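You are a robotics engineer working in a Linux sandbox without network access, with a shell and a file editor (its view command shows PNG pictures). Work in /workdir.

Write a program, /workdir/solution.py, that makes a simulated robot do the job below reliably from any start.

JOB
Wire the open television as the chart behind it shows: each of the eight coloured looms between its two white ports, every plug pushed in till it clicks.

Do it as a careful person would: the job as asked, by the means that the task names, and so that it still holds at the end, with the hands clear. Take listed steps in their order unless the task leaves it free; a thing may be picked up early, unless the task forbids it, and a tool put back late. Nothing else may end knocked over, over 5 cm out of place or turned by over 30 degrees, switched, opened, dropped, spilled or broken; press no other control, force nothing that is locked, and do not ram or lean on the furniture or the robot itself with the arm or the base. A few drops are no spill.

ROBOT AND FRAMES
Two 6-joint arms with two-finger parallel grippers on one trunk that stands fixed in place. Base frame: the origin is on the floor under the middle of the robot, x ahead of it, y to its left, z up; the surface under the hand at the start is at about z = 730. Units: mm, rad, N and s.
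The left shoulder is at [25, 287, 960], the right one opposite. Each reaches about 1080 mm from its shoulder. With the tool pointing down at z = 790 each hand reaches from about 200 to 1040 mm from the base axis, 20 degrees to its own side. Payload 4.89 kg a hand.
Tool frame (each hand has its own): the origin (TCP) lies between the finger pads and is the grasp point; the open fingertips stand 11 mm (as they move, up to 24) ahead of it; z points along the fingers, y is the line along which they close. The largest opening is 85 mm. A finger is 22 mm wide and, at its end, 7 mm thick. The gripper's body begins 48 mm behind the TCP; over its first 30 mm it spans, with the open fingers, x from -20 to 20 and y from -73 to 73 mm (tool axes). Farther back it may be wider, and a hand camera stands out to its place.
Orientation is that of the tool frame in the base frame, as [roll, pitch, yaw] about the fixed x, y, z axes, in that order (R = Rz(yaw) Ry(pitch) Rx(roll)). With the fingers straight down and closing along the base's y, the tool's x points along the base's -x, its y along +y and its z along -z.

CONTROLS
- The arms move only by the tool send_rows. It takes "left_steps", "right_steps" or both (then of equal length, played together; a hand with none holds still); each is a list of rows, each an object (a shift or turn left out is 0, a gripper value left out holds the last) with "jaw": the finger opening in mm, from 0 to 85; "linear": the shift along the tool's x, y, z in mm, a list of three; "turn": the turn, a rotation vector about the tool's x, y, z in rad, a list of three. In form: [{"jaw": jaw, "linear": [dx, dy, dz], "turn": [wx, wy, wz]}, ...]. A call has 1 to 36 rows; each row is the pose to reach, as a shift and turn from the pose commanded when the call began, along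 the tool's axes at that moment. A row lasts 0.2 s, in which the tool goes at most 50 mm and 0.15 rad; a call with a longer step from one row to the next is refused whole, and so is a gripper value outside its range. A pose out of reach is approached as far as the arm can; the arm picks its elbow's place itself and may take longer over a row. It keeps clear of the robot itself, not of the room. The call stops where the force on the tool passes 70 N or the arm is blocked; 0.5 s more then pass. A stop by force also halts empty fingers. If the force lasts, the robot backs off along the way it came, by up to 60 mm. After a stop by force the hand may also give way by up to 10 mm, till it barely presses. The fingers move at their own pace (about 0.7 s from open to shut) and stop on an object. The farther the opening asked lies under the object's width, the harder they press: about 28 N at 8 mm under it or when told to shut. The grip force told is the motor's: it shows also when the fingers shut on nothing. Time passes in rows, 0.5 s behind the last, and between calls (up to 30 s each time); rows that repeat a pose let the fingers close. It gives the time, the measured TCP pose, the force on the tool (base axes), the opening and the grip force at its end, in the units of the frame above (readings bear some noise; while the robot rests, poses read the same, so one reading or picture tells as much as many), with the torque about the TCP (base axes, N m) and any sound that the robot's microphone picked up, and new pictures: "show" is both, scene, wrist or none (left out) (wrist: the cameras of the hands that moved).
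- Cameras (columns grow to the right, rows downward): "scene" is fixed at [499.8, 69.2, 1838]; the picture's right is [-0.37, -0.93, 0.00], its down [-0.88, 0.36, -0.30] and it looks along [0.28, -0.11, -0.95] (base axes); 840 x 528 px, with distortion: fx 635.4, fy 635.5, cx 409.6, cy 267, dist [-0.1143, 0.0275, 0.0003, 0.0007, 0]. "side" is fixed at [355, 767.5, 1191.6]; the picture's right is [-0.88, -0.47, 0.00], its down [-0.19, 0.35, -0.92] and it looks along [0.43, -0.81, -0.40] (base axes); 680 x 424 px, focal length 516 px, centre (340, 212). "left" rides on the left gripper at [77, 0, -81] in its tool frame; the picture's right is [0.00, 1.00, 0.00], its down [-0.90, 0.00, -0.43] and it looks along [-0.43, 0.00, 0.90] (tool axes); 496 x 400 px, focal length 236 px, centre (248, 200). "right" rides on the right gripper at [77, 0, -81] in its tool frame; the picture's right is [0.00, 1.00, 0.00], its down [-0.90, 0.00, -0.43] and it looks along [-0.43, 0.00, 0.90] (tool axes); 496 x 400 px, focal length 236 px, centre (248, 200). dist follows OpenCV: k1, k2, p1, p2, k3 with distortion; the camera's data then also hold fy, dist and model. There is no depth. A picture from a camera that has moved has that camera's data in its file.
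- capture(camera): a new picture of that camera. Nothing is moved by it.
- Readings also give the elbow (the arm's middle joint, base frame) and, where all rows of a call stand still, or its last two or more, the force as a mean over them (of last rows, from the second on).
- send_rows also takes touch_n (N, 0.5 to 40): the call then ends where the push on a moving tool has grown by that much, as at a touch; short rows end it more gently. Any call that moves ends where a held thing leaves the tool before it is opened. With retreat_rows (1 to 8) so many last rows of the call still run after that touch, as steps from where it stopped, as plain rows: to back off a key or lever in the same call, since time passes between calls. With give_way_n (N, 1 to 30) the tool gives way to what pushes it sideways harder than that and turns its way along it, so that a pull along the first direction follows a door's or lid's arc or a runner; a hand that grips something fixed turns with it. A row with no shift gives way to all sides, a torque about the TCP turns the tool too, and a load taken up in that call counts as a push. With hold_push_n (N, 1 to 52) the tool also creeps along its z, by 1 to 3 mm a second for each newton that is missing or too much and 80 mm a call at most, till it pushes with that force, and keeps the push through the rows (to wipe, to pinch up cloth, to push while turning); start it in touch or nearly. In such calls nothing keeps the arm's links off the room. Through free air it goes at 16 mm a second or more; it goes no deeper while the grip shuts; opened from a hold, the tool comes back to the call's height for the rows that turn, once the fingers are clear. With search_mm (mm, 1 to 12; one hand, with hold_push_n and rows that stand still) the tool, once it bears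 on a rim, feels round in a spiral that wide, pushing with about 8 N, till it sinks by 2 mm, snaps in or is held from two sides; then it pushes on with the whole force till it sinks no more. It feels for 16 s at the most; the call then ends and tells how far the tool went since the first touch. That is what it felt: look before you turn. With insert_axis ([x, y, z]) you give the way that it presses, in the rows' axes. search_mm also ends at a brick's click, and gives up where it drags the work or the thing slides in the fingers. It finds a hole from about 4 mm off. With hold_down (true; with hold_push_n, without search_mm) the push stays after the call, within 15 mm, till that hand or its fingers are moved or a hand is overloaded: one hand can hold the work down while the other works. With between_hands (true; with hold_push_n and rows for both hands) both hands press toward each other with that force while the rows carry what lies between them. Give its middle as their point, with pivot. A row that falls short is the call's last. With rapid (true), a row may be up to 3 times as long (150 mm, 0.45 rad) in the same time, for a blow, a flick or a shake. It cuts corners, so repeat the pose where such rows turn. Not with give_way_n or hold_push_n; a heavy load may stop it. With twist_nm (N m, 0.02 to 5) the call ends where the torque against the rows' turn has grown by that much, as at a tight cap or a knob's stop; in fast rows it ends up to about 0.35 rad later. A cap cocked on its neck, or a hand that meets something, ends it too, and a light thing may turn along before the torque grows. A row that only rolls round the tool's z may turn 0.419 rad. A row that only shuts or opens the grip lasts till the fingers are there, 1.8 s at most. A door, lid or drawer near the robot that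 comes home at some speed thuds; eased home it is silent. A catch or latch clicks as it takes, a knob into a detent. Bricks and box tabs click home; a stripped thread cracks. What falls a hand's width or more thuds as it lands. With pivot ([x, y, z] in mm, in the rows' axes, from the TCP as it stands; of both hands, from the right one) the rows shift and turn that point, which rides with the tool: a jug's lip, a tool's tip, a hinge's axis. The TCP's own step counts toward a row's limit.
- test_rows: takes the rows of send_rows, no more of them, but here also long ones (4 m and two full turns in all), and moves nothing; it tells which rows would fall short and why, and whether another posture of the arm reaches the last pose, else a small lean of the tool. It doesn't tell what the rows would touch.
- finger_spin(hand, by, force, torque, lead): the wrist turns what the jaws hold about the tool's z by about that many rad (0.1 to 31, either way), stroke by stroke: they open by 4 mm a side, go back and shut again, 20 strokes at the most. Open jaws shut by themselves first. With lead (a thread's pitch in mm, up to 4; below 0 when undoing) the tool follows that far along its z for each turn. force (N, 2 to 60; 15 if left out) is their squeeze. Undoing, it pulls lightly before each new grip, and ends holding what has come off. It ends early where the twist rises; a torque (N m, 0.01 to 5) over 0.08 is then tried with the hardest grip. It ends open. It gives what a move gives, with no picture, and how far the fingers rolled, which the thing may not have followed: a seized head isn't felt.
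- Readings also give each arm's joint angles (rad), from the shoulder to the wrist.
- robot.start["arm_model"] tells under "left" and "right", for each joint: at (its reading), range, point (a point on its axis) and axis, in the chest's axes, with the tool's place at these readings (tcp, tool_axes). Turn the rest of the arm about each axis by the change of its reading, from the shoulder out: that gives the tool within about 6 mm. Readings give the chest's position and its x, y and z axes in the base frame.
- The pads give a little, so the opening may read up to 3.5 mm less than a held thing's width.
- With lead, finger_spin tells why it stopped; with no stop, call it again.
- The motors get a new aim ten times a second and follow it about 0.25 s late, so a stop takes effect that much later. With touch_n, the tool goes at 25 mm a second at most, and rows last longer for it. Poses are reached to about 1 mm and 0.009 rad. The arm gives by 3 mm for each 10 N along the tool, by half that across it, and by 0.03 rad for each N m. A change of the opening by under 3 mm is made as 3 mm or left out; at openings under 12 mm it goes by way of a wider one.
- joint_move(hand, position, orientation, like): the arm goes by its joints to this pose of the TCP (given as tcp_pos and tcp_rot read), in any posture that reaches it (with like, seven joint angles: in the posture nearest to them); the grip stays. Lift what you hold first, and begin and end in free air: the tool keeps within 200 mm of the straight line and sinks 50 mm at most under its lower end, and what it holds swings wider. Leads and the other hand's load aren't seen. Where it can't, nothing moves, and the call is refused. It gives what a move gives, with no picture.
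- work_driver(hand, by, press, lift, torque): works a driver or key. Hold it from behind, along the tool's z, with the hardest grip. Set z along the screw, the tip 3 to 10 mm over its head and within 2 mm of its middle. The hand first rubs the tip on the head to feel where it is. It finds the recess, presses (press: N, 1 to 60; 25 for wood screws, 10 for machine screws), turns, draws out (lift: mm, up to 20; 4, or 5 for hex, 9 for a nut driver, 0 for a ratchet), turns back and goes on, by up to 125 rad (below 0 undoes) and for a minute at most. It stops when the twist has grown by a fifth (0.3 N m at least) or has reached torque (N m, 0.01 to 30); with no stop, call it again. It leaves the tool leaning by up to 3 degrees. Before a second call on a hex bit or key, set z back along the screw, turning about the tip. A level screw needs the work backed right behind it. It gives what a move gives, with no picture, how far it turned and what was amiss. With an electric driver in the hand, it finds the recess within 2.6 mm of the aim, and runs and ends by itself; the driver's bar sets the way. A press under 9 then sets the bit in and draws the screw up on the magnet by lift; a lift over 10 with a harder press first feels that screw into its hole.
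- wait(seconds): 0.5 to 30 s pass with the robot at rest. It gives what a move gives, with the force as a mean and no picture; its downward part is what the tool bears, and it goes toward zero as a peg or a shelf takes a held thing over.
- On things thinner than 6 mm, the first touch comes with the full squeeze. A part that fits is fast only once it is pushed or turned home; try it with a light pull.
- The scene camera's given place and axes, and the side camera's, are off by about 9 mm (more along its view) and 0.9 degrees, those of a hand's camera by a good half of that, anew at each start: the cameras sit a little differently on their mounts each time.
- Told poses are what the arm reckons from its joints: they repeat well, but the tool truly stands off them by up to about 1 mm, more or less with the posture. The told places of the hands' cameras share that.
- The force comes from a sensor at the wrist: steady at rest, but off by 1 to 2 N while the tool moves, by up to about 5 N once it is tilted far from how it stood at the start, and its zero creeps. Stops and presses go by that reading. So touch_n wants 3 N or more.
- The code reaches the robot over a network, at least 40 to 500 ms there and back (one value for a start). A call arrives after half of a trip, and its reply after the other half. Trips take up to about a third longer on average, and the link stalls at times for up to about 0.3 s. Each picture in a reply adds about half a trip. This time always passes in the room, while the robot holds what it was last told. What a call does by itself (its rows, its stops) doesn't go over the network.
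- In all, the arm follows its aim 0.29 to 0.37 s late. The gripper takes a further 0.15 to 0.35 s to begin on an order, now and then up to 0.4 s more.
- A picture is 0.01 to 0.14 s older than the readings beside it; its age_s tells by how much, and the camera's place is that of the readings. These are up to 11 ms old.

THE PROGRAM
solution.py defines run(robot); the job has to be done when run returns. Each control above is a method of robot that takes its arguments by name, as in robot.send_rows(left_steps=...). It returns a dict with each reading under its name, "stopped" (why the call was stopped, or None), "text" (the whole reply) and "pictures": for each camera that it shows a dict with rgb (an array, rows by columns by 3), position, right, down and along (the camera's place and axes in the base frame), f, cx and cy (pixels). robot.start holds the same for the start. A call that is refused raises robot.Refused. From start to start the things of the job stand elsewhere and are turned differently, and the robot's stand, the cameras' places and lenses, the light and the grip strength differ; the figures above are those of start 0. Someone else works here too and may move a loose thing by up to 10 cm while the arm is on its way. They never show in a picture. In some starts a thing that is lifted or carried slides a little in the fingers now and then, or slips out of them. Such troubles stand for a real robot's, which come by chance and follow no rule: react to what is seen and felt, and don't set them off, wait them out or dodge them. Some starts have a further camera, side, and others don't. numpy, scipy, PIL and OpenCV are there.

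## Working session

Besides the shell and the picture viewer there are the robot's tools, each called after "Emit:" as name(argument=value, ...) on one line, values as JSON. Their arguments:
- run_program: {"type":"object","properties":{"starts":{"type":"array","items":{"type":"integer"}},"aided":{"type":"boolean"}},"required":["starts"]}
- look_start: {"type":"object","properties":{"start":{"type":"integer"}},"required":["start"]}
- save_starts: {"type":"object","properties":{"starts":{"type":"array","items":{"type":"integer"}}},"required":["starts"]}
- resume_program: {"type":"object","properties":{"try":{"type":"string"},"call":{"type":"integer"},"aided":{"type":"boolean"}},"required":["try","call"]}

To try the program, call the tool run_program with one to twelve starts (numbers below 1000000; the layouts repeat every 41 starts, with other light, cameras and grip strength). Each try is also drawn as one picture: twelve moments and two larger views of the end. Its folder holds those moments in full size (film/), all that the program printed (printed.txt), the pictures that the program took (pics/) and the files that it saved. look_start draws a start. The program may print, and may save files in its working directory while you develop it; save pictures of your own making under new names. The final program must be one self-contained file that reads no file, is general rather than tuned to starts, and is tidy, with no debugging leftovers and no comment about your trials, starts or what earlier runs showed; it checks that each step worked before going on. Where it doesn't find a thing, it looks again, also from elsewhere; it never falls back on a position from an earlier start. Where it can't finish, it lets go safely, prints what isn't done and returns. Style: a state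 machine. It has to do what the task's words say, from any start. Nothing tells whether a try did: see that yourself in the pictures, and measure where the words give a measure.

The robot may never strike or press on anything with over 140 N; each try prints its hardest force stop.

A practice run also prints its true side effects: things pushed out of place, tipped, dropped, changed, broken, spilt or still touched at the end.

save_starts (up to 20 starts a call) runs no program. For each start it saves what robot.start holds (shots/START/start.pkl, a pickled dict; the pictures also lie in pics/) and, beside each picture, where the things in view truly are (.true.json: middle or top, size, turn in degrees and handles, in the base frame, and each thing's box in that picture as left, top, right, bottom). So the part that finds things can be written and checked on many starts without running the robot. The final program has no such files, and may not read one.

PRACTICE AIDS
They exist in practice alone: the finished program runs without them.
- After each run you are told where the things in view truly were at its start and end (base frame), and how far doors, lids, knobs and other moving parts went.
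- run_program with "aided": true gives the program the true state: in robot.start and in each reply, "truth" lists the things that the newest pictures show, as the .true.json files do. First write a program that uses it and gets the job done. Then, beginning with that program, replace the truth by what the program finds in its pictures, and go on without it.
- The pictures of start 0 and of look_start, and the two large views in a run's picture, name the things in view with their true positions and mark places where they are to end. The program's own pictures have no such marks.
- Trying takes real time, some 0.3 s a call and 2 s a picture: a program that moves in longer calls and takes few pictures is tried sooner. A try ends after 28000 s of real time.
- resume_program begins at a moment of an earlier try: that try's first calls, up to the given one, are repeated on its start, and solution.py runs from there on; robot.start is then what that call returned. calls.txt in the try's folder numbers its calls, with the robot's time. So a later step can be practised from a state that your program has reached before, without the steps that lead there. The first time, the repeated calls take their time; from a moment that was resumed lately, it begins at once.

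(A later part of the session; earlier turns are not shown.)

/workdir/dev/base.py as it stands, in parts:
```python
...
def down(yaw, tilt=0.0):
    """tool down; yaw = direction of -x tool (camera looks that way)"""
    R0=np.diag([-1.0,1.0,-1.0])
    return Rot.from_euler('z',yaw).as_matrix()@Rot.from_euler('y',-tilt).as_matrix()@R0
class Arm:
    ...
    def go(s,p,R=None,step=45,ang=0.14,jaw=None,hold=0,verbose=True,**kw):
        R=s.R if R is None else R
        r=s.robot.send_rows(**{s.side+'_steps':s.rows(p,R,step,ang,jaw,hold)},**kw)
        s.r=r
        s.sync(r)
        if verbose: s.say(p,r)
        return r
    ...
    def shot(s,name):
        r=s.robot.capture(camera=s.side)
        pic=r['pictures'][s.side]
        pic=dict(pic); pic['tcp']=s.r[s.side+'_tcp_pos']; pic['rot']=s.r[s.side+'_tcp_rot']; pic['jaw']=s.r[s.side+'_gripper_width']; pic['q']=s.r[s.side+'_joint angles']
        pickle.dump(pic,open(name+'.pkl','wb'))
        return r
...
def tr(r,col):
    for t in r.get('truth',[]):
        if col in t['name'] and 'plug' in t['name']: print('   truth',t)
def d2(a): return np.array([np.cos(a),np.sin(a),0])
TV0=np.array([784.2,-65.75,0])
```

Emit:
resume_program(try="005_start0", call=26, aided=true)

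```text
start 0: the program ran to its end; ended at 79 s after 44 calls; force stops 0; side effects: pink loom a is still touched; picture: runs/006_start0/film.png
truly, at the start (base frame, mm): red loom middle [734.0, 220.0, 732.0]; red plug middle [643.0, 243.0, 735.0], turned 75.0 degrees; red plug middle [825.0, 196.0, 735.0], turned -105.0 degrees; orange loom middle [709.0, -483.0, 732.0]; orange plug middle [627.0, -438.0, 735.0], turned 61.0 degrees; orange plug middle [792.0, -528.0, 735.0], turned -119.0 degrees; pink loom middle [750.0, 332.0, 732.0]; pink plug middle [657.0, 318.0, 735.0], turned 98.0 degrees; pink plug middle [844.0, 345.0, 735.0], turned -82.0 degrees; brown loom middle [828.0, 402.0, 732.0]; brown plug middle [745.0, 387.0, 735.0], turned 100.0 degrees; brown plug middle [911.0, 417.0, 735.0], turned -80.0 degrees; blue loom middle [920.0, -361.0, 732.0]; blue plug middle [836.0, -319.0, 735.0], turned 65.0 degrees; blue plug middle [1003.0, -405.0, 735.0], turned -118.0 degrees; green loom middle [867.0, 303.0, 732.0]
truly, at the end (base frame, mm): red loom middle [734.0, 220.0, 732.0]; red plug middle [643.0, 243.0, 735.0], turned 75.0 degrees; red plug middle [825.0, 196.0, 735.0], turned -105.0 degrees; orange loom middle [709.0, -483.0, 732.0]; orange plug middle [627.0, -438.0, 735.0], turned 61.0 degrees; orange plug middle [792.0, -528.0, 735.0], turned -119.0 degrees; pink loom middle [806.0, -24.0, 773.0]; pink plug middle [713.0, -25.0, 774.0], turned 90.0 degrees; pink plug middle [896.0, -17.0, 767.0], turned -82.0 degrees; brown loom middle [828.0, 402.0, 732.0]; brown plug middle [745.0, 387.0, 735.0], turned 100.0 degrees; brown plug middle [911.0, 417.0, 735.0], turned -80.0 degrees; blue loom middle [920.0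, -361.0, 732.0]; blue plug middle [836.0, -319.0, 735.0], turned 65.0 degrees; blue plug middle [1003.0, -405.0, 735.0], turned -118.0 degrees; green loom middle [867.0, 303.0, 732.0]
5.1, 793.4] [3.142, 0.0, 3.14] F [4.3, 1.3, -2.3] T [-0.01, -0.06, 0.0] w 16.8 27.8 stop None {}
left t 61.9 aim [702.6 -25.1 793.4] at [701.3, -25.1, 793.3] [-3.141, -0.007, 3.14] F [-1.4, 1.4, -1.3] T [0.03, 0.07, 0.02] w 16.8 27.9 stop None {}
left t 63.2 aim [702.8 -25.1 793.3] at [701.4, -25.2, 793.2] [3.14, -0.01, 3.138] F [-4.0, 2.8, -0.5] T [0.05, 0.16, -0.02] w 16.8 27.2 stop None {}
left t 64.5 aim [702.9 -25.2 793.2] at [701.5, -25.2, 793.2] [3.14, -0.014, 3.138] F [-7.4, 2.3, 0.1] T [-0.01, 0.28, -0.03] w 16.8 28.2 stop None {}
left t 65.8 aim [703.  -25.2 793.2] at [701.8, -25.2, 792.8] [3.138, -0.021, 3.135] F [-12.8, 4.5, 0.9] T [0.07, 0.39, -0.09] w 16.8 28.0 stop None {}
left t 67.1 aim [703.3 -25.2 792.8] at [704.1, -25.3, 792.9] [3.14, -0.016, 3.136] F [-9.7, 1.7, -0.7] T [0.12, 0.29, -0.06] w 16.8 28.5 stop None {}
left t 68.3 aim [705.6 -25.3 792.9] at [709.4, -25.9, 793.0] [-3.14, -0.003, 3.138] F [0.2, -0.3, -1.0] T [0.0, 0.02, 0.0] w 16.8 27.8 stop None {'heard': 'pop'}
left t 69.6 aim [710.9 -25.9 793. ] at [710.5, -25.2, 794.2] [-3.14, -0.005, 3.138] F [0.7, -0.9, 0.3] T [0.1, 0.1, -0.01] w 16.8 27.5 stop None {}
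left t 70.9 aim [712.  -25.2 794.2] at [712.3, -25.9, 794.0] [-3.14, -0.005, 3.138] F [-0.3, -0.7, 0.9] T [0.07, -0.04, -0.01] w 16.8 28.1 stop None {}
left t 72.2 aim [713.8 -25.9 794. ] at [713.3, -25.3, 794.2] [-3.14, -0.005, 3.138] F [-0.5, -0.5, 0.4] T [0.05, -0.07, -0.02] w 16.8 28.1 stop None {}
left t 73.5 aim [714.8 -25.3 794.2] at [715.1, -26.0, 794.3] [-3.14, -0.005, 3.138] F [0.0, -0.8, 0.8] T [0.1, 0.0, -0.03] w 16.8 27.8 stop None {}
left t 74.9 aim [716.6 -26.  794.3] at [716.5, -25.5, 794.4] [-3.14, -0.005, 3.138] F [0.5, -0.5, 0.3] T [0.05, 0.05, 0.0] w 16.8 27.8 stop None {}
left t 76.2 aim [718.  -25.5 794.4] at [718.7, -25.3, 794.3] [-3.14, -0.005, 3.138] F [0.5, -0.5, 0.0] T [0.06, 0.04, -0.01] w 16.8 27.6 stop None {}
left t 77.4 aim [720.2 -25.3 794.3] at [719.4, -25.6, 794.0] [-3.14, -0.005, 3.138] F [0.8, -0.4, 0.4] T [0.03, 0.12, -0.02] w 16.8 27.9 stop None {}
left t 78.7 aim [720.9 -25.6 794. ] at [721.6, -25.3, 794.1] [-3.14, -0.005, 3.138] F [0.5, -0.4, 0.4] T [0.05, 0.07, 0.0] w 16.8 27.6 stop None {}
   truth {'name': 'pink plug', 'centre': [713.0, -25.0, 775.0], 'size': [17.0, 10.0, 25.0], 'yaw': 90.0, 'tilt': 90, 'foot_top_z': [769.0, 780.0]}
   truth {'name': 'pink plug', 'centre': [896.0, -17.0, 767.0], 'size': [17.0, 10.0, 25.0], 'yaw': -82.0, 'tilt': 71, 'foot_top_z': [758.0, 776.0]}
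```

```bash
cd /workdir; head -32 runs/006_start0/printed.txt | cut -c1-220
```

```text
left t 26.1 aim [711.7 -25.8 793.5] at [712.0, -26.0, 792.6] [3.14, 0.007, -3.138] F [0.0, -0.7, 0.7] T [0.07, -0.03, -0.01] w 16.8 28.1 stop None {}
left t 27.2 aim [711.7 -25.8 793.5] at [711.2, -25.4, 793.7] [-3.138, -0.005, -3.138] F [0.0, -0.8, 0.1] T [0.11, -0.03, -0.02] w 16.8 27.8 stop None {}
left t 28.5 aim [710.2 -25.4 793.7] at [710.3, -25.0, 793.8] [-3.138, -0.005, -3.138] F [0.0, -0.9, 0.4] T [0.11, -0.04, -0.02] w 16.8 27.9 stop None {}
left t 29.8 aim [709.3 -25.  793.8] at [709.2, -25.8, 793.1] [-3.138, -0.005, -3.138] F [0.1, -0.2, -2.0] T [0.0, 0.0, -0.02] w 16.8 27.7 stop None {}
left t 31.1 aim [708.2 -25.8 793.1] at [708.7, -25.5, 793.2] [-3.138, -0.003, -3.138] F [1.4, -0.9, -2.6] T [0.03, -0.14, -0.02] w 16.8 27.8 stop None {}
left t 32.3 aim [707.7 -25.5 793.2] at [708.4, -25.6, 793.2] [-3.138, -0.002, -3.138] F [3.1, 0.9, -3.0] T [-0.03, -0.1, -0.04] w 16.8 27.9 stop None {}
left t 33.6 aim [707.4 -25.6 793.2] at [707.7, -25.4, 793.4] [-3.138, 0.002, -3.136] F [5.1, -0.1, -3.2] T [-0.01, -0.2, -0.01] w 16.8 28.2 stop None {}
left t 34.9 aim [706.7 -25.4 793.4] at [707.6, -25.5, 793.4] [-3.14, 0.004, 3.14] F [6.3, -0.6, -3.8] T [-0.05, -0.33, 0.02] w 16.8 27.7 stop None {}
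left t 36.2 aim [706.6 -25.5 793.4] at [706.9, -25.3, 793.4] [-3.14, 0.004, 3.14] F [7.0, -1.3, -4.3] T [0.0, -0.37, 0.0] w 16.8 28.0 stop None {}
left t 37.5 aim [705.9 -25.3 793.4] at [706.7, -25.4, 793.4] [-3.14, 0.005, 3.14] F [8.6, 0.6, -4.3] T [-0.03, -0.43, -0.04] w 16.8 28.3 stop None {}
left t 38.7 aim [705.7 -25.4 793.4] at [705.8, -25.5, 793.3] [-3.14, 0.007, 3.14] F [10.2, 0.4, -4.7] T [-0.1, -0.34, -0.02] w 16.8 27.7 stop None {}
left t 40.0 aim [704.8 -25.5 793.3] at [705.7, -25.5, 793.3] [-3.14, 0.009, 3.14] F [12.1, -0.2, -5.0] T [-0.09, -0.39, -0.02] w 16.8 27.4 stop None {}
left t 41.3 aim [704.7 -25.5 793.3] at [704.9, -24.8, 793.5] [-3.138, 0.009, 3.14] F [12.6, -1.1, -4.8] T [-0.09, -0.33, 0.0] w 16.8 27.6 stop None {}
left t 42.6 aim [703.9 -24.8 793.5] at [704.8, -24.8, 793.6] [-3.14, 0.014, 3.14] F [16.2, -0.1, -5.2] T [-0.07, -0.47, -0.02] w 16.8 27.6 stop None {}
left t 43.9 aim [703.8 -24.8 793.6] at [702.3, -25.1, 793.3] [-3.14, 0.007, 3.14] F [11.8, 0.5, -1.7] T [-0.09, -0.18, -0.01] w 16.8 28.5 stop None {'heard': 'snap'}
left t 45.1 aim [701.3 -25.1 793.3] at [701.1, -25.0, 793.5] [-3.14, 0.007, 3.142] F [12.3, -0.7, -3.3] T [-0.04, -0.19, 0.04] w 16.8 28.0 stop None {}
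left t 46.4 aim [700.1 -25.  793.5] at [701.0, -25.0, 793.6] [-3.14, 0.009, 3.142] F [14.3, -1.2, -3.8] T [-0.04, -0.21, 0.08] w 16.8 27.6 stop None {}
left t 47.7 aim [700.  -25.  793.6] at [701.0, -25.0, 793.6] [-3.14, 0.011, -3.141] F [18.1, -0.5, -4.3] T [-0.03, -0.24, 0.05] w 16.8 27.9 stop None {}
left t 49.0 aim [700.  -25.  793.6] at [700.9, -25.0, 793.7] [-3.138, 0.014, 3.141] F [20.6, -1.6, -5.4] T [-0.07, -0.31, 0.04] w 16.8 27.6 stop None {}
left t 50.3 aim [699.9 -25.  793.7] at [700.9, -25.0, 793.7] [-3.14, 0.015, 3.141] F [23.6, -0.6, -6.3] T [-0.06, -0.37, 0.02] w 16.8 28.5 stop None {}
left t 51.5 aim [699.9 -25.  793.7] at [700.8, -25.0, 793.8] [-3.138, 0.019, 3.141] F [25.8, -1.5, -5.2] T [-0.06, -0.38, 0.02] w 16.8 27.3 stop None {}
left t 52.8 aim [699.8 -25.  793.8] at [700.7, -24.9, 793.8] [-3.136, 0.023, 3.141] F [28.4, -3.1, -6.3] T [-0.05, -0.45, 0.02] w 16.8 27.9 stop None {}
   truth {'name': 'pink plug', 'centre': [693.0, -25.0, 774.0], 'size': [17.0, 10.0, 25.0], 'yaw': 90.0, 'tilt': 89, 'foot_top_z': [768.0, 779.0]}
   truth {'name': 'pink plug', 'centre': [879.0, -17.0, 766.0], 'size': [17.0, 10.0, 25.0], 'yaw': -87.0, 'tilt': 74, 'foot_top_z': [758.0, 775.0]}
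left t 54.2 aim [702.2 -24.9 793.8] at [700.8, -25.0, 793.8] [-3.14, 0.017, -3.141] F [23.2, -0.3, -5.1] T [-0.05, -0.37, 0.02] w 16.8 27.3 stop None {}
left t 55.5 aim [702.3 -25.  793.8] at [700.9, -25.0, 793.7] [-3.138, 0.014, 3.142] F [20.1, -1.4, -4.0] T [-0.05, -0.32, 0.04] w 16.8 28.1 stop None {}
left t 56.8 aim [702.4 -25.  793.7] at [700.9, -25.0, 793.6] [-3.14, 0.01, -3.142] F [17.8, -0.3, -3.1] T [0.0, -0.23, 0.03] w 16.8 27.7 stop None {}
left t 58.0 aim [702.4 -25.  793.6] at [701.0, -25.0, 793.5] [-3.14, 0.005, 3.142] F [11.6, 0.2, -3.4] T [-0.02, -0.14, 0.04] w 16.8 27.8 stop None {}
left t 59.3 aim [702.5 -25.  793.5] at [701.1, -25.1, 793.5] [3.142, 0.002, 3.14] F [8.3, 1.8, -3.0] T [0.03, -0.06, 0.01] w 16.8 27.7 stop None {}
left t 60.6 aim [702.6 -25.1 793.5] at [701.1, -25.1, 793.4] [3.142, 0.0, 3.14] F [4.3, 1.3, -2.3] T [-0.01, -0.06, 0.0] w 16.8 27.8 stop None {}
left t 61.9 aim [702.6 -25.1 793.4] at [701.3, -25.1, 793.3] [-3.141, -0.007, 3.14] F [-1.4, 1.4, -1.3] T [0.03, 0.07, 0.02] w 16.8 27.9 stop None {}
left t 63.2 aim [702.8 -25.1 793.3] at [701.4, -25.2, 793.2] [3.14, -0.01, 3.138] F [-4.0, 2.8, -0.5] T [0.05, 0.16, -0.02] w 16.8 27.2 stop None {}
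```

```bash
cd /workdir; cat >> dev/base.py <<'E'
def plugs(robot,col,cam='scene'):
    r=robot.capture(camera=cam); tr(r,col)
    return [t for t in r['truth'] if t['name']==col+' plug']
def pick(A,c,a,yaw,w,floor=730):
    """c centre, a nose direction angle"""
    c=np.array(c,float)-9*d2(a)
    A.go([c[0],c[1],floor+80],down(yaw),jaw=w+14,verbose=False)
    A.go([c[0],c[1],floor+35],down(yaw),hold=1,verbose=False)
    A.go([c[0],c[1],floor+25],down(yaw),hold=1,verbose=False)
    A.go(A.p,A.R,jaw=0,hold=3)
def push(A,a,n=30):
    for k in range(n):
        r=A.go(A.p+2*d2(a),A.R,hold=0)
        if r.get('heard') or np.linalg.norm(r[A.side+'_contact_force'])>38: break
E
cat > dev/e5.py <<'E'
def run(robot):
    L=Arm(robot,'left'); Rr=Arm(robot,'right'); rad=np.radians
    Rr.go([560,-330,900],down(np.radians(55),np.radians(30)))
    # brown: lay along the strip, then turn in
    pick(L,[745,387,735],rad(190),rad(10),17)
    L.go(L.p+[0,0,230],L.R)
    L.go(TV0+[-55,90,960],down(rad(-90)),hold=3); plugs(robot,'brown')
    L.go(TV0+[-55,120,880],down(rad(-90)),step=20)
    L.go(TV0+[-55,190,800],down(rad(-90)),step=20,hold=1); plugs(robot,'brown')
    port=TV0+[-97,187,773.4]
    L.go(port+[25,0,20],down(0),hold=1); plugs(robot,'brown')
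    L.go(port+[25,0,20],down(0),hold=1)
    push(L,np.pi)
    L.go(L.p+[2,0,0],L.R,jaw=32,hold=3)
    L.go(L.p+[30,-60,90],L.R,jaw=85,hold=1); L.shot('g0'); plugs(robot,'brown')
    # pink: flip
    L.go([666,320,850],down(0))
    pick(L,[657,318,735],rad(188),rad(8),17)
    L.go(L.p+[0,0,220],L.R)
    L.go([620,320,940],down(0,rad(-65)),hold=3); plugs(robot,'pink','side')
    L.go([660,320,890],down(0,rad(-65)),step=15); plugs(robot,'pink','side')
    L.go([780,320,790],down(0,rad(-65)),step=15,hold=1); plugs(robot,'pink','side')
    L.go(L.p,L.R,jaw=50,hold=3)
    L.go([760,320,900],down(0),jaw=85,hold=1); L.shot('g1'); plugs(robot,'pink','side')
E
cat dev/base.py dev/e5.py > solution.py
```

```text
(no output)
```

Emit:
run_program(starts=[0,41,82], aided=true)

```text
start 0: the program ran to its end; ended at 53 s after 41 calls; force stops 0; side effects: none; picture: runs/007_start0/film.png
truly, at the start (base frame, mm): red loom middle [734.0, 220.0, 732.0]; red plug middle [643.0, 243.0, 735.0], turned 75.0 degrees; red plug middle [825.0, 196.0, 735.0], turned -105.0 degrees; orange loom middle [709.0, -483.0, 732.0]; orange plug middle [627.0, -438.0, 735.0], turned 61.0 degrees; orange plug middle [792.0, -528.0, 735.0], turned -119.0 degrees; pink loom middle [750.0, 332.0, 732.0]; pink plug middle [657.0, 318.0, 735.0], turned 98.0 degrees; pink plug middle [844.0, 345.0, 735.0], turned -82.0 degrees; brown loom middle [828.0, 402.0, 732.0]; brown plug middle [745.0, 387.0, 735.0], turned 100.0 degrees; brown plug middle [911.0, 417.0, 735.0], turned -80.0 degrees; blue loom middle [920.0, -361.0, 732.0]; blue plug middle [836.0, -319.0, 735.0], turned 65.0 degrees; blue plug middle [1003.0, -405.0, 735.0], turned -118.0 degrees; green loom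 middle [867.0, 303.0, 732.0]
truly, at the end (base frame, mm): red loom middle [734.0, 220.0, 732.0]; red plug middle [643.0, 243.0, 735.0], turned 75.0 degrees; red plug middle [825.0, 196.0, 735.0], turned -105.0 degrees; orange loom middle [709.0, -483.0, 732.0]; orange plug middle [627.0, -438.0, 735.0], turned 61.0 degrees; orange plug middle [792.0, -528.0, 735.0], turned -119.0 degrees; pink loom middle [722.0, 325.0, 733.0]; pink plug middle [815.0, 336.0, 737.0], turned 97.0 degrees; pink plug middle [629.0, 319.0, 736.0], turned -89.0 degrees; brown loom middle [747.0, 80.0, 765.0]; brown plug middle [693.0, 122.0, 773.0], turned 90.0 degrees; brown plug middle [760.0, 1.0, 765.0], turned 175.0 degrees; blue loom middle [920.0, -361.0, 732.0]; blue plug middle [836.0, -319.0, 735.0], turned 65.0 degrees; blue plug middle [1003.0, -405.0, 735.0], turned -118.0 degrees; green loom middle [867.0, 303.0, 732.0]
34.7 aim [666 320 850] at [666.0, 321.2, 849.8] [-3.137, 0.001, -3.138] F [0.3, -0.1, 0.1] T [0.03, 0.02, -0.02] w 85.0 0.1 stop None {}
left t 40.5 aim [665.9 319.  754.8] at [666.0, 319.0, 754.8] [-3.141, 0.002, -2.999] F [0.7, -2.0, 0.6] T [0.26, 0.08, -0.02] w 16.8 27.5 stop None {}
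left t 42.2 aim [666.  319.  974.8] at [666.1, 318.6, 974.6] [-3.141, 0.0, -2.999] F [0.0, -0.4, -0.9] T [0.05, -0.02, 0.0] w 16.8 28.3 stop None {}
left t 45.3 aim [620 320 940] at [620.8, 320.7, 940.1] [3.135, -1.134, -3.133] F [0.6, 0.4, 1.4] T [-0.01, -0.18, 0.01] w 16.8 27.5 stop None {}
   truth {'name': 'pink plug', 'centre': [599.0, 320.0, 940.0], 'size': [17.0, 10.0, 25.0], 'yaw': 90.0, 'tilt': 155, 'foot_top_z': [926.0, 953.0]}
   truth {'name': 'pink plug', 'centre': [623.0, 324.0, 753.0], 'size': [17.0, 10.0, 25.0], 'yaw': -87.0, 'tilt': 2, 'foot_top_z': [740.0, 765.0]}
left t 47.1 aim [660 320 890] at [659.8, 320.0, 890.1] [3.135, -1.136, -3.133] F [0.7, -0.4, 1.4] T [0.03, -0.16, -0.11] w 16.8 28.0 stop None {}
   truth {'name': 'pink plug', 'centre': [638.0, 320.0, 890.0], 'size': [17.0, 10.0, 25.0], 'yaw': 90.0, 'tilt': 155, 'foot_top_z': [876.0, 903.0]}
   truth {'name': 'pink plug', 'centre': [634.0, 320.0, 738.0], 'size': [17.0, 10.0, 25.0], 'yaw': -103.0, 'tilt': 71, 'foot_top_z': [728.0, 748.0]}
left t 48.6 aim [780 320 790] at [699.4, 318.8, 855.6] [-3.129, -1.135, 3.124] F [0.2, -0.2, 2.1] T [-0.01, -0.28, -0.06] w 16.8 28.1 stop None {'left hand out of reach, approached as far as the arm can': 'row 4 (row 4: joint 3 at its end (1 is at the shoulder); short by 5.0 mm and 0.0 rad)'}
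   truth {'name': 'pink plug', 'centre': [678.0, 320.0, 855.0], 'size': [17.0, 10.0, 25.0], 'yaw': 90.0, 'tilt': 155, 'foot_top_z': [842.0, 869.0]}
   truth {'name': 'pink plug', 'centre': [624.0, 320.0, 735.0], 'size': [17.0, 10.0, 25.0], 'yaw': -102.0, 'tilt': 90, 'foot_top_z': [730.0, 740.0]}
left t 50.6 aim [699.4 318.8 855.6] at [699.5, 319.6, 855.4] [-3.129, -1.135, 3.124] F [-0.1, -0.1, 1.4] T [-0.01, -0.21, -0.07] w 49.9 0.0 stop None {}
left t 53.3 aim [760 320 900] at [759.8, 319.6, 900.9] [3.138, 0.002, 3.142] F [0.1, -0.4, 0.1] T [0.04, 0.0, 0.01] w 84.6 0.0 stop None {}
   truth {'name': 'pink plug', 'centre': [815.0, 336.0, 737.0], 'size': [17.0, 10.0, 25.0], 'yaw': 97.0, 'tilt': 100, 'foot_top_z': [730.0, 744.0]}
   truth {'name': 'pink plug', 'centre': [629.0, 319.0, 736.0], 'size': [17.0, 10.0, 25.0], 'yaw': -89.0, 'tilt': 94, 'foot_top_z': [730.0, 742.0]}

start 41: the program ran to its end; ended at 54 s after 41 calls; force stops 0; side effects: none; picture: runs/007_start41/film.png
truly, at the start (base frame, mm): red loom middle [734.0, 220.0, 732.0]; red plug middle [643.0, 243.0, 735.0], turned 75.0 degrees; red plug middle [825.0, 196.0, 735.0], turned -105.0 degrees; orange loom middle [709.0, -483.0, 732.0]; orange plug middle [627.0, -438.0, 735.0], turned 61.0 degrees; orange plug middle [792.0, -528.0, 735.0], turned -119.0 degrees; pink loom middle [750.0, 332.0, 732.0]; pink plug middle [657.0, 318.0, 735.0], turned 98.0 degrees; pink plug middle [844.0, 345.0, 735.0], turned -82.0 degrees; brown loom middle [828.0, 402.0, 732.0]; brown plug middle [745.0, 387.0, 735.0], turned 100.0 degrees; brown plug middle [911.0, 417.0, 735.0], turned -80.0 degrees; blue loom middle [920.0, -361.0, 732.0]; blue plug middle [836.0, -319.0,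 735.0], turned 65.0 degrees; blue plug middle [1003.0, -405.0, 735.0], turned -118.0 degrees; green loom middle [867.0, 303.0, 732.0]
truly, at the end (base frame, mm): red loom middle [734.0, 220.0, 732.0]; red plug middle [643.0, 243.0, 735.0], turned 75.0 degrees; red plug middle [825.0, 196.0, 735.0], turned -105.0 degrees; orange loom middle [709.0, -483.0, 732.0]; orange plug middle [627.0, -438.0, 735.0], turned 61.0 degrees; orange plug middle [792.0, -528.0, 735.0], turned -119.0 degrees; pink loom middle [721.0, 326.0, 734.0]; pink plug middle [814.0, 339.0, 737.0], turned 100.0 degrees; pink plug middle [628.0, 318.0, 736.0], turned -88.0 degrees; brown loom middle [747.0, 79.0, 765.0]; brown plug middle [693.0, 122.0, 773.0], turned 90.0 degrees; brown plug middle [758.0, 0.0, 765.0], turned 173.0 degrees; blue loom middle [920.0, -361.0, 732.0]; blue plug middle [836.0, -319.0, 735.0], turned 65.0 degrees; blue plug middle [1003.0, -405.0, 735.0], turned -118.0 degrees; green loom middle [867.0, 303.0, 732.0]
ft t 34.8 aim [666 320 850] at [668.0, 320.8, 849.9] [-3.135, 0.0, 3.133] F [-0.1, 0.1, 0.4] T [0.0, -0.02, 0.01] w 85.3 0.1 stop None {}
left t 40.3 aim [665.8 319.1 755.3] at [665.8, 319.1, 755.3] [-3.14, -0.002, -3.005] F [0.1, 0.4, 0.3] T [-0.04, 0.02, 0.02] w 16.8 43.7 stop None {}
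left t 42.0 aim [665.8 319.1 975.3] at [664.6, 319.1, 975.8] [-3.14, -0.004, -3.005] F [0.4, 0.4, 0.0] T [-0.06, 0.04, 0.0] w 16.8 44.0 stop None {}
left t 45.1 aim [620 320 940] at [620.5, 319.4, 939.4] [3.131, -1.127, -3.131] F [-0.3, -0.2, -1.4] T [0.06, 0.18, 0.06] w 16.8 44.3 stop None {}
   truth {'name': 'pink plug', 'centre': [598.0, 320.0, 939.0], 'size': [17.0, 10.0, 25.0], 'yaw': 90.0, 'tilt': 154, 'foot_top_z': [925.0, 952.0]}
   truth {'name': 'pink plug', 'centre': [622.0, 323.0, 752.0], 'size': [17.0, 10.0, 25.0], 'yaw': -87.0, 'tilt': 2, 'foot_top_z': [739.0, 764.0]}
left t 46.9 aim [660 320 890] at [660.1, 319.8, 889.6] [-3.131, -1.135, 3.133] F [0.0, -0.4, -1.4] T [0.05, 0.19, 0.04] w 16.8 43.6 stop None {}
   truth {'name': 'pink plug', 'centre': [638.0, 320.0, 889.0], 'size': [17.0, 10.0, 25.0], 'yaw': 90.0, 'tilt': 155, 'foot_top_z': [876.0, 903.0]}
   truth {'name': 'pink plug', 'centre': [634.0, 320.0, 737.0], 'size': [17.0, 10.0, 25.0], 'yaw': -101.0, 'tilt': 72, 'foot_top_z': [728.0, 746.0]}
left t 48.5 aim [780 320 790] at [699.7, 320.6, 855.8] [-3.131, -1.133, 3.133] F [-0.2, -0.4, -1.0] T [0.06, 0.13, 0.04] w 16.8 44.2 stop None {'left hand out of reach, approached as far as the arm can': 'row 4 (row 4: joint 3 at its end (1 is at the shoulder); short by 4.0 mm and 0.0 rad)'}
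   truth {'name': 'pink plug', 'centre': [677.0, 321.0, 855.0], 'size': [17.0, 10.0, 25.0], 'yaw': 90.0, 'tilt': 155, 'foot_top_z': [842.0, 869.0]}
   truth {'name': 'pink plug', 'centre': [623.0, 320.0, 735.0], 'size': [17.0, 10.0, 25.0], 'yaw': -100.0, 'tilt': 90, 'foot_top_z': [730.0, 740.0]}
left t 50.7 aim [699.7 320.6 855.8] at [699.5, 320.7, 855.6] [-3.131, -1.133, 3.135] F [-0.2, -0.2, -1.3] T [0.05, 0.17, 0.07] w 49.6 0.1 stop None {}
left t 53.4 aim [760 320 900] at [760.5, 319.2, 900.1] [3.138, 0.0, -3.14] F [-0.3, 0.4, -0.1] T [-0.06, -0.06, 0.01] w 85.3 0.0 stop None {}
   truth {'name': 'pink plug', 'centre': [814.0, 339.0, 737.0], 'size': [17.0, 10.0, 25.0], 'yaw': 100.0, 'tilt': 100, 'foot_top_z': [730.0, 744.0]}
   truth {'name': 'pink plug', 'centre': [628.0, 318.0, 736.0], 'size': [17.0, 10.0, 25.0], 'yaw': -88.0, 'tilt': 94, 'foot_top_z': [730.0, 742.0]}

start 82: the program ran to its end; ended at 62 s after 41 calls; force stops 0; side effects: none; picture: runs/007_start82/film.png
truly, at the start (base frame, mm): red loom middle [734.0, 220.0, 732.0]; red plug middle [643.0, 243.0, 735.0], turned 75.0 degrees; red plug middle [825.0, 196.0, 735.0], turned -105.0 degrees; orange loom middle [709.0, -483.0, 732.0]; orange plug middle [627.0, -438.0, 735.0], turned 61.0 degrees; orange plug middle [792.0, -528.0, 735.0], turned -119.0 degrees; pink loom middle [750.0, 332.0, 732.0]; pink plug middle [657.0, 318.0, 735.0], turned 98.0 degrees; pink plug middle [844.0, 345.0, 735.0], turned -82.0 degrees; brown loom middle [828.0, 402.0, 732.0]; brown plug middle [745.0, 387.0, 735.0], turned 100.0 degrees; brown plug middle [911.0, 417.0, 735.0], turned -80.0 degrees; blue loom middle [919.0, -360.0, 732.0]; blue plug middle [834.0, -319.0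, 735.0], turned 65.0 degrees; blue plug middle [1003.0, -403.0, 735.0], turned -117.0 degrees; green loom middle [867.0, 303.0, 732.0]
truly, at the end (base frame, mm): red loom middle [734.0, 220.0, 732.0]; red plug middle [643.0, 243.0, 735.0], turned 75.0 degrees; red plug middle [825.0, 196.0, 735.0], turned -105.0 degrees; orange loom middle [709.0, -483.0, 732.0]; orange plug middle [627.0, -438.0, 735.0], turned 61.0 degrees; orange plug middle [792.0, -528.0, 735.0], turned -119.0 degrees; pink loom middle [712.0, 321.0, 734.0]; pink plug middle [805.0, 326.0, 737.0], turned 94.0 degrees; pink plug middle [618.0, 320.0, 736.0], turned -91.0 degrees; brown loom middle [747.0, 80.0, 765.0]; brown plug middle [693.0, 122.0, 773.0], turned 90.0 degrees; brown plug middle [759.0, 0.0, 765.0], turned 174.0 degrees; blue loom middle [919.0, -360.0, 732.0]; blue plug middle [834.0, -319.0, 735.0], turned 65.0 degrees; blue plug middle [1003.0, -403.0, 735.0], turned -117.0 degrees; green loom middle [867.0, 303.0, 732.0]
.4 aim [666 320 850] at [666.8, 320.6, 850.9] [3.142, 0.002, 3.136] F [0.2, 0.1, -0.1] T [-0.01, 0.0, 0.0] w 85.1 0.0 stop None {}
left t 46.0 aim [666.2 319.4 755. ] at [666.3, 319.4, 755.0] [3.14, -0.005, -3.003] F [0.1, 0.5, 0.3] T [-0.09, 0.03, 0.02] w 16.8 33.8 stop None {}
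left t 47.9 aim [666.3 319.4 975. ] at [664.9, 319.4, 974.8] [3.14, -0.003, -3.002] F [0.1, 0.3, -0.3] T [-0.05, 0.02, 0.0] w 16.8 33.8 stop None {}
left t 51.1 aim [620 320 940] at [620.0, 319.9, 940.5] [3.138, -1.131, 3.141] F [-0.5, 1.3, -2.0] T [-0.07, 0.18, 0.26] w 16.8 33.9 stop None {}
   truth {'name': 'pink plug', 'centre': [598.0, 320.0, 940.0], 'size': [17.0, 10.0, 25.0], 'yaw': 90.0, 'tilt': 154, 'foot_top_z': [926.0, 953.0]}
   truth {'name': 'pink plug', 'centre': [621.0, 322.0, 752.0], 'size': [17.0, 10.0, 25.0], 'yaw': -87.0, 'tilt': 2, 'foot_top_z': [740.0, 765.0]}
left t 53.3 aim [660 320 890] at [659.8, 320.1, 889.9] [3.14, -1.14, -3.133] F [-1.4, 1.0, -1.6] T [-0.08, 0.1, 0.23] w 16.8 33.7 stop None {}
   truth {'name': 'pink plug', 'centre': [638.0, 320.0, 889.0], 'size': [17.0, 10.0, 25.0], 'yaw': 91.0, 'tilt': 155, 'foot_top_z': [876.0, 903.0]}
   truth {'name': 'pink plug', 'centre': [632.0, 322.0, 736.0], 'size': [17.0, 10.0, 25.0], 'yaw': -92.0, 'tilt': 73, 'foot_top_z': [728.0, 745.0]}
left t 55.4 aim [780 320 790] at [699.6, 320.1, 855.5] [3.138, -1.136, 3.141] F [-0.3, 1.4, -1.5] T [-0.08, 0.13, 0.26] w 16.8 34.2 stop None {'left hand out of reach, approached as far as the arm can': 'row 4 (row 4: joint 3 at its end (1 is at the shoulder); short by 4.0 mm and 0.0 rad)'}
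   truth {'name': 'pink plug', 'centre': [678.0, 320.0, 855.0], 'size': [17.0, 10.0, 25.0], 'yaw': 90.0, 'tilt': 154, 'foot_top_z': [841.0, 868.0]}
   truth {'name': 'pink plug', 'centre': [619.0, 321.0, 735.0], 'size': [17.0, 10.0, 25.0], 'yaw': -97.0, 'tilt': 90, 'foot_top_z': [730.0, 740.0]}
left t 58.0 aim [699.6 320.1 855.5] at [700.0, 320.2, 855.8] [3.14, -1.133, -3.141] F [-1.0, 1.3, -2.0] T [-0.09, 0.17, 0.27] w 49.9 0.1 stop None {'heard': 'thud'}
left t 60.8 aim [760 320 900] at [759.8, 320.0, 900.3] [-3.136, 0.002, -3.138] F [-0.3, 0.7, 0.0] T [-0.13, -0.03, 0.0] w 84.9 0.0 stop None {}
   truth {'name': 'pink plug', 'centre': [805.0, 326.0, 737.0], 'size': [17.0, 10.0, 25.0], 'yaw': 94.0, 'tilt': 99, 'foot_top_z': [730.0, 744.0]}
   truth {'name': 'pink plug', 'centre': [618.0, 320.0, 736.0], 'size': [17.0, 10.0, 25.0], 'yaw': -91.0, 'tilt': 94, 'foot_top_z': [730.0, 742.0]}
```

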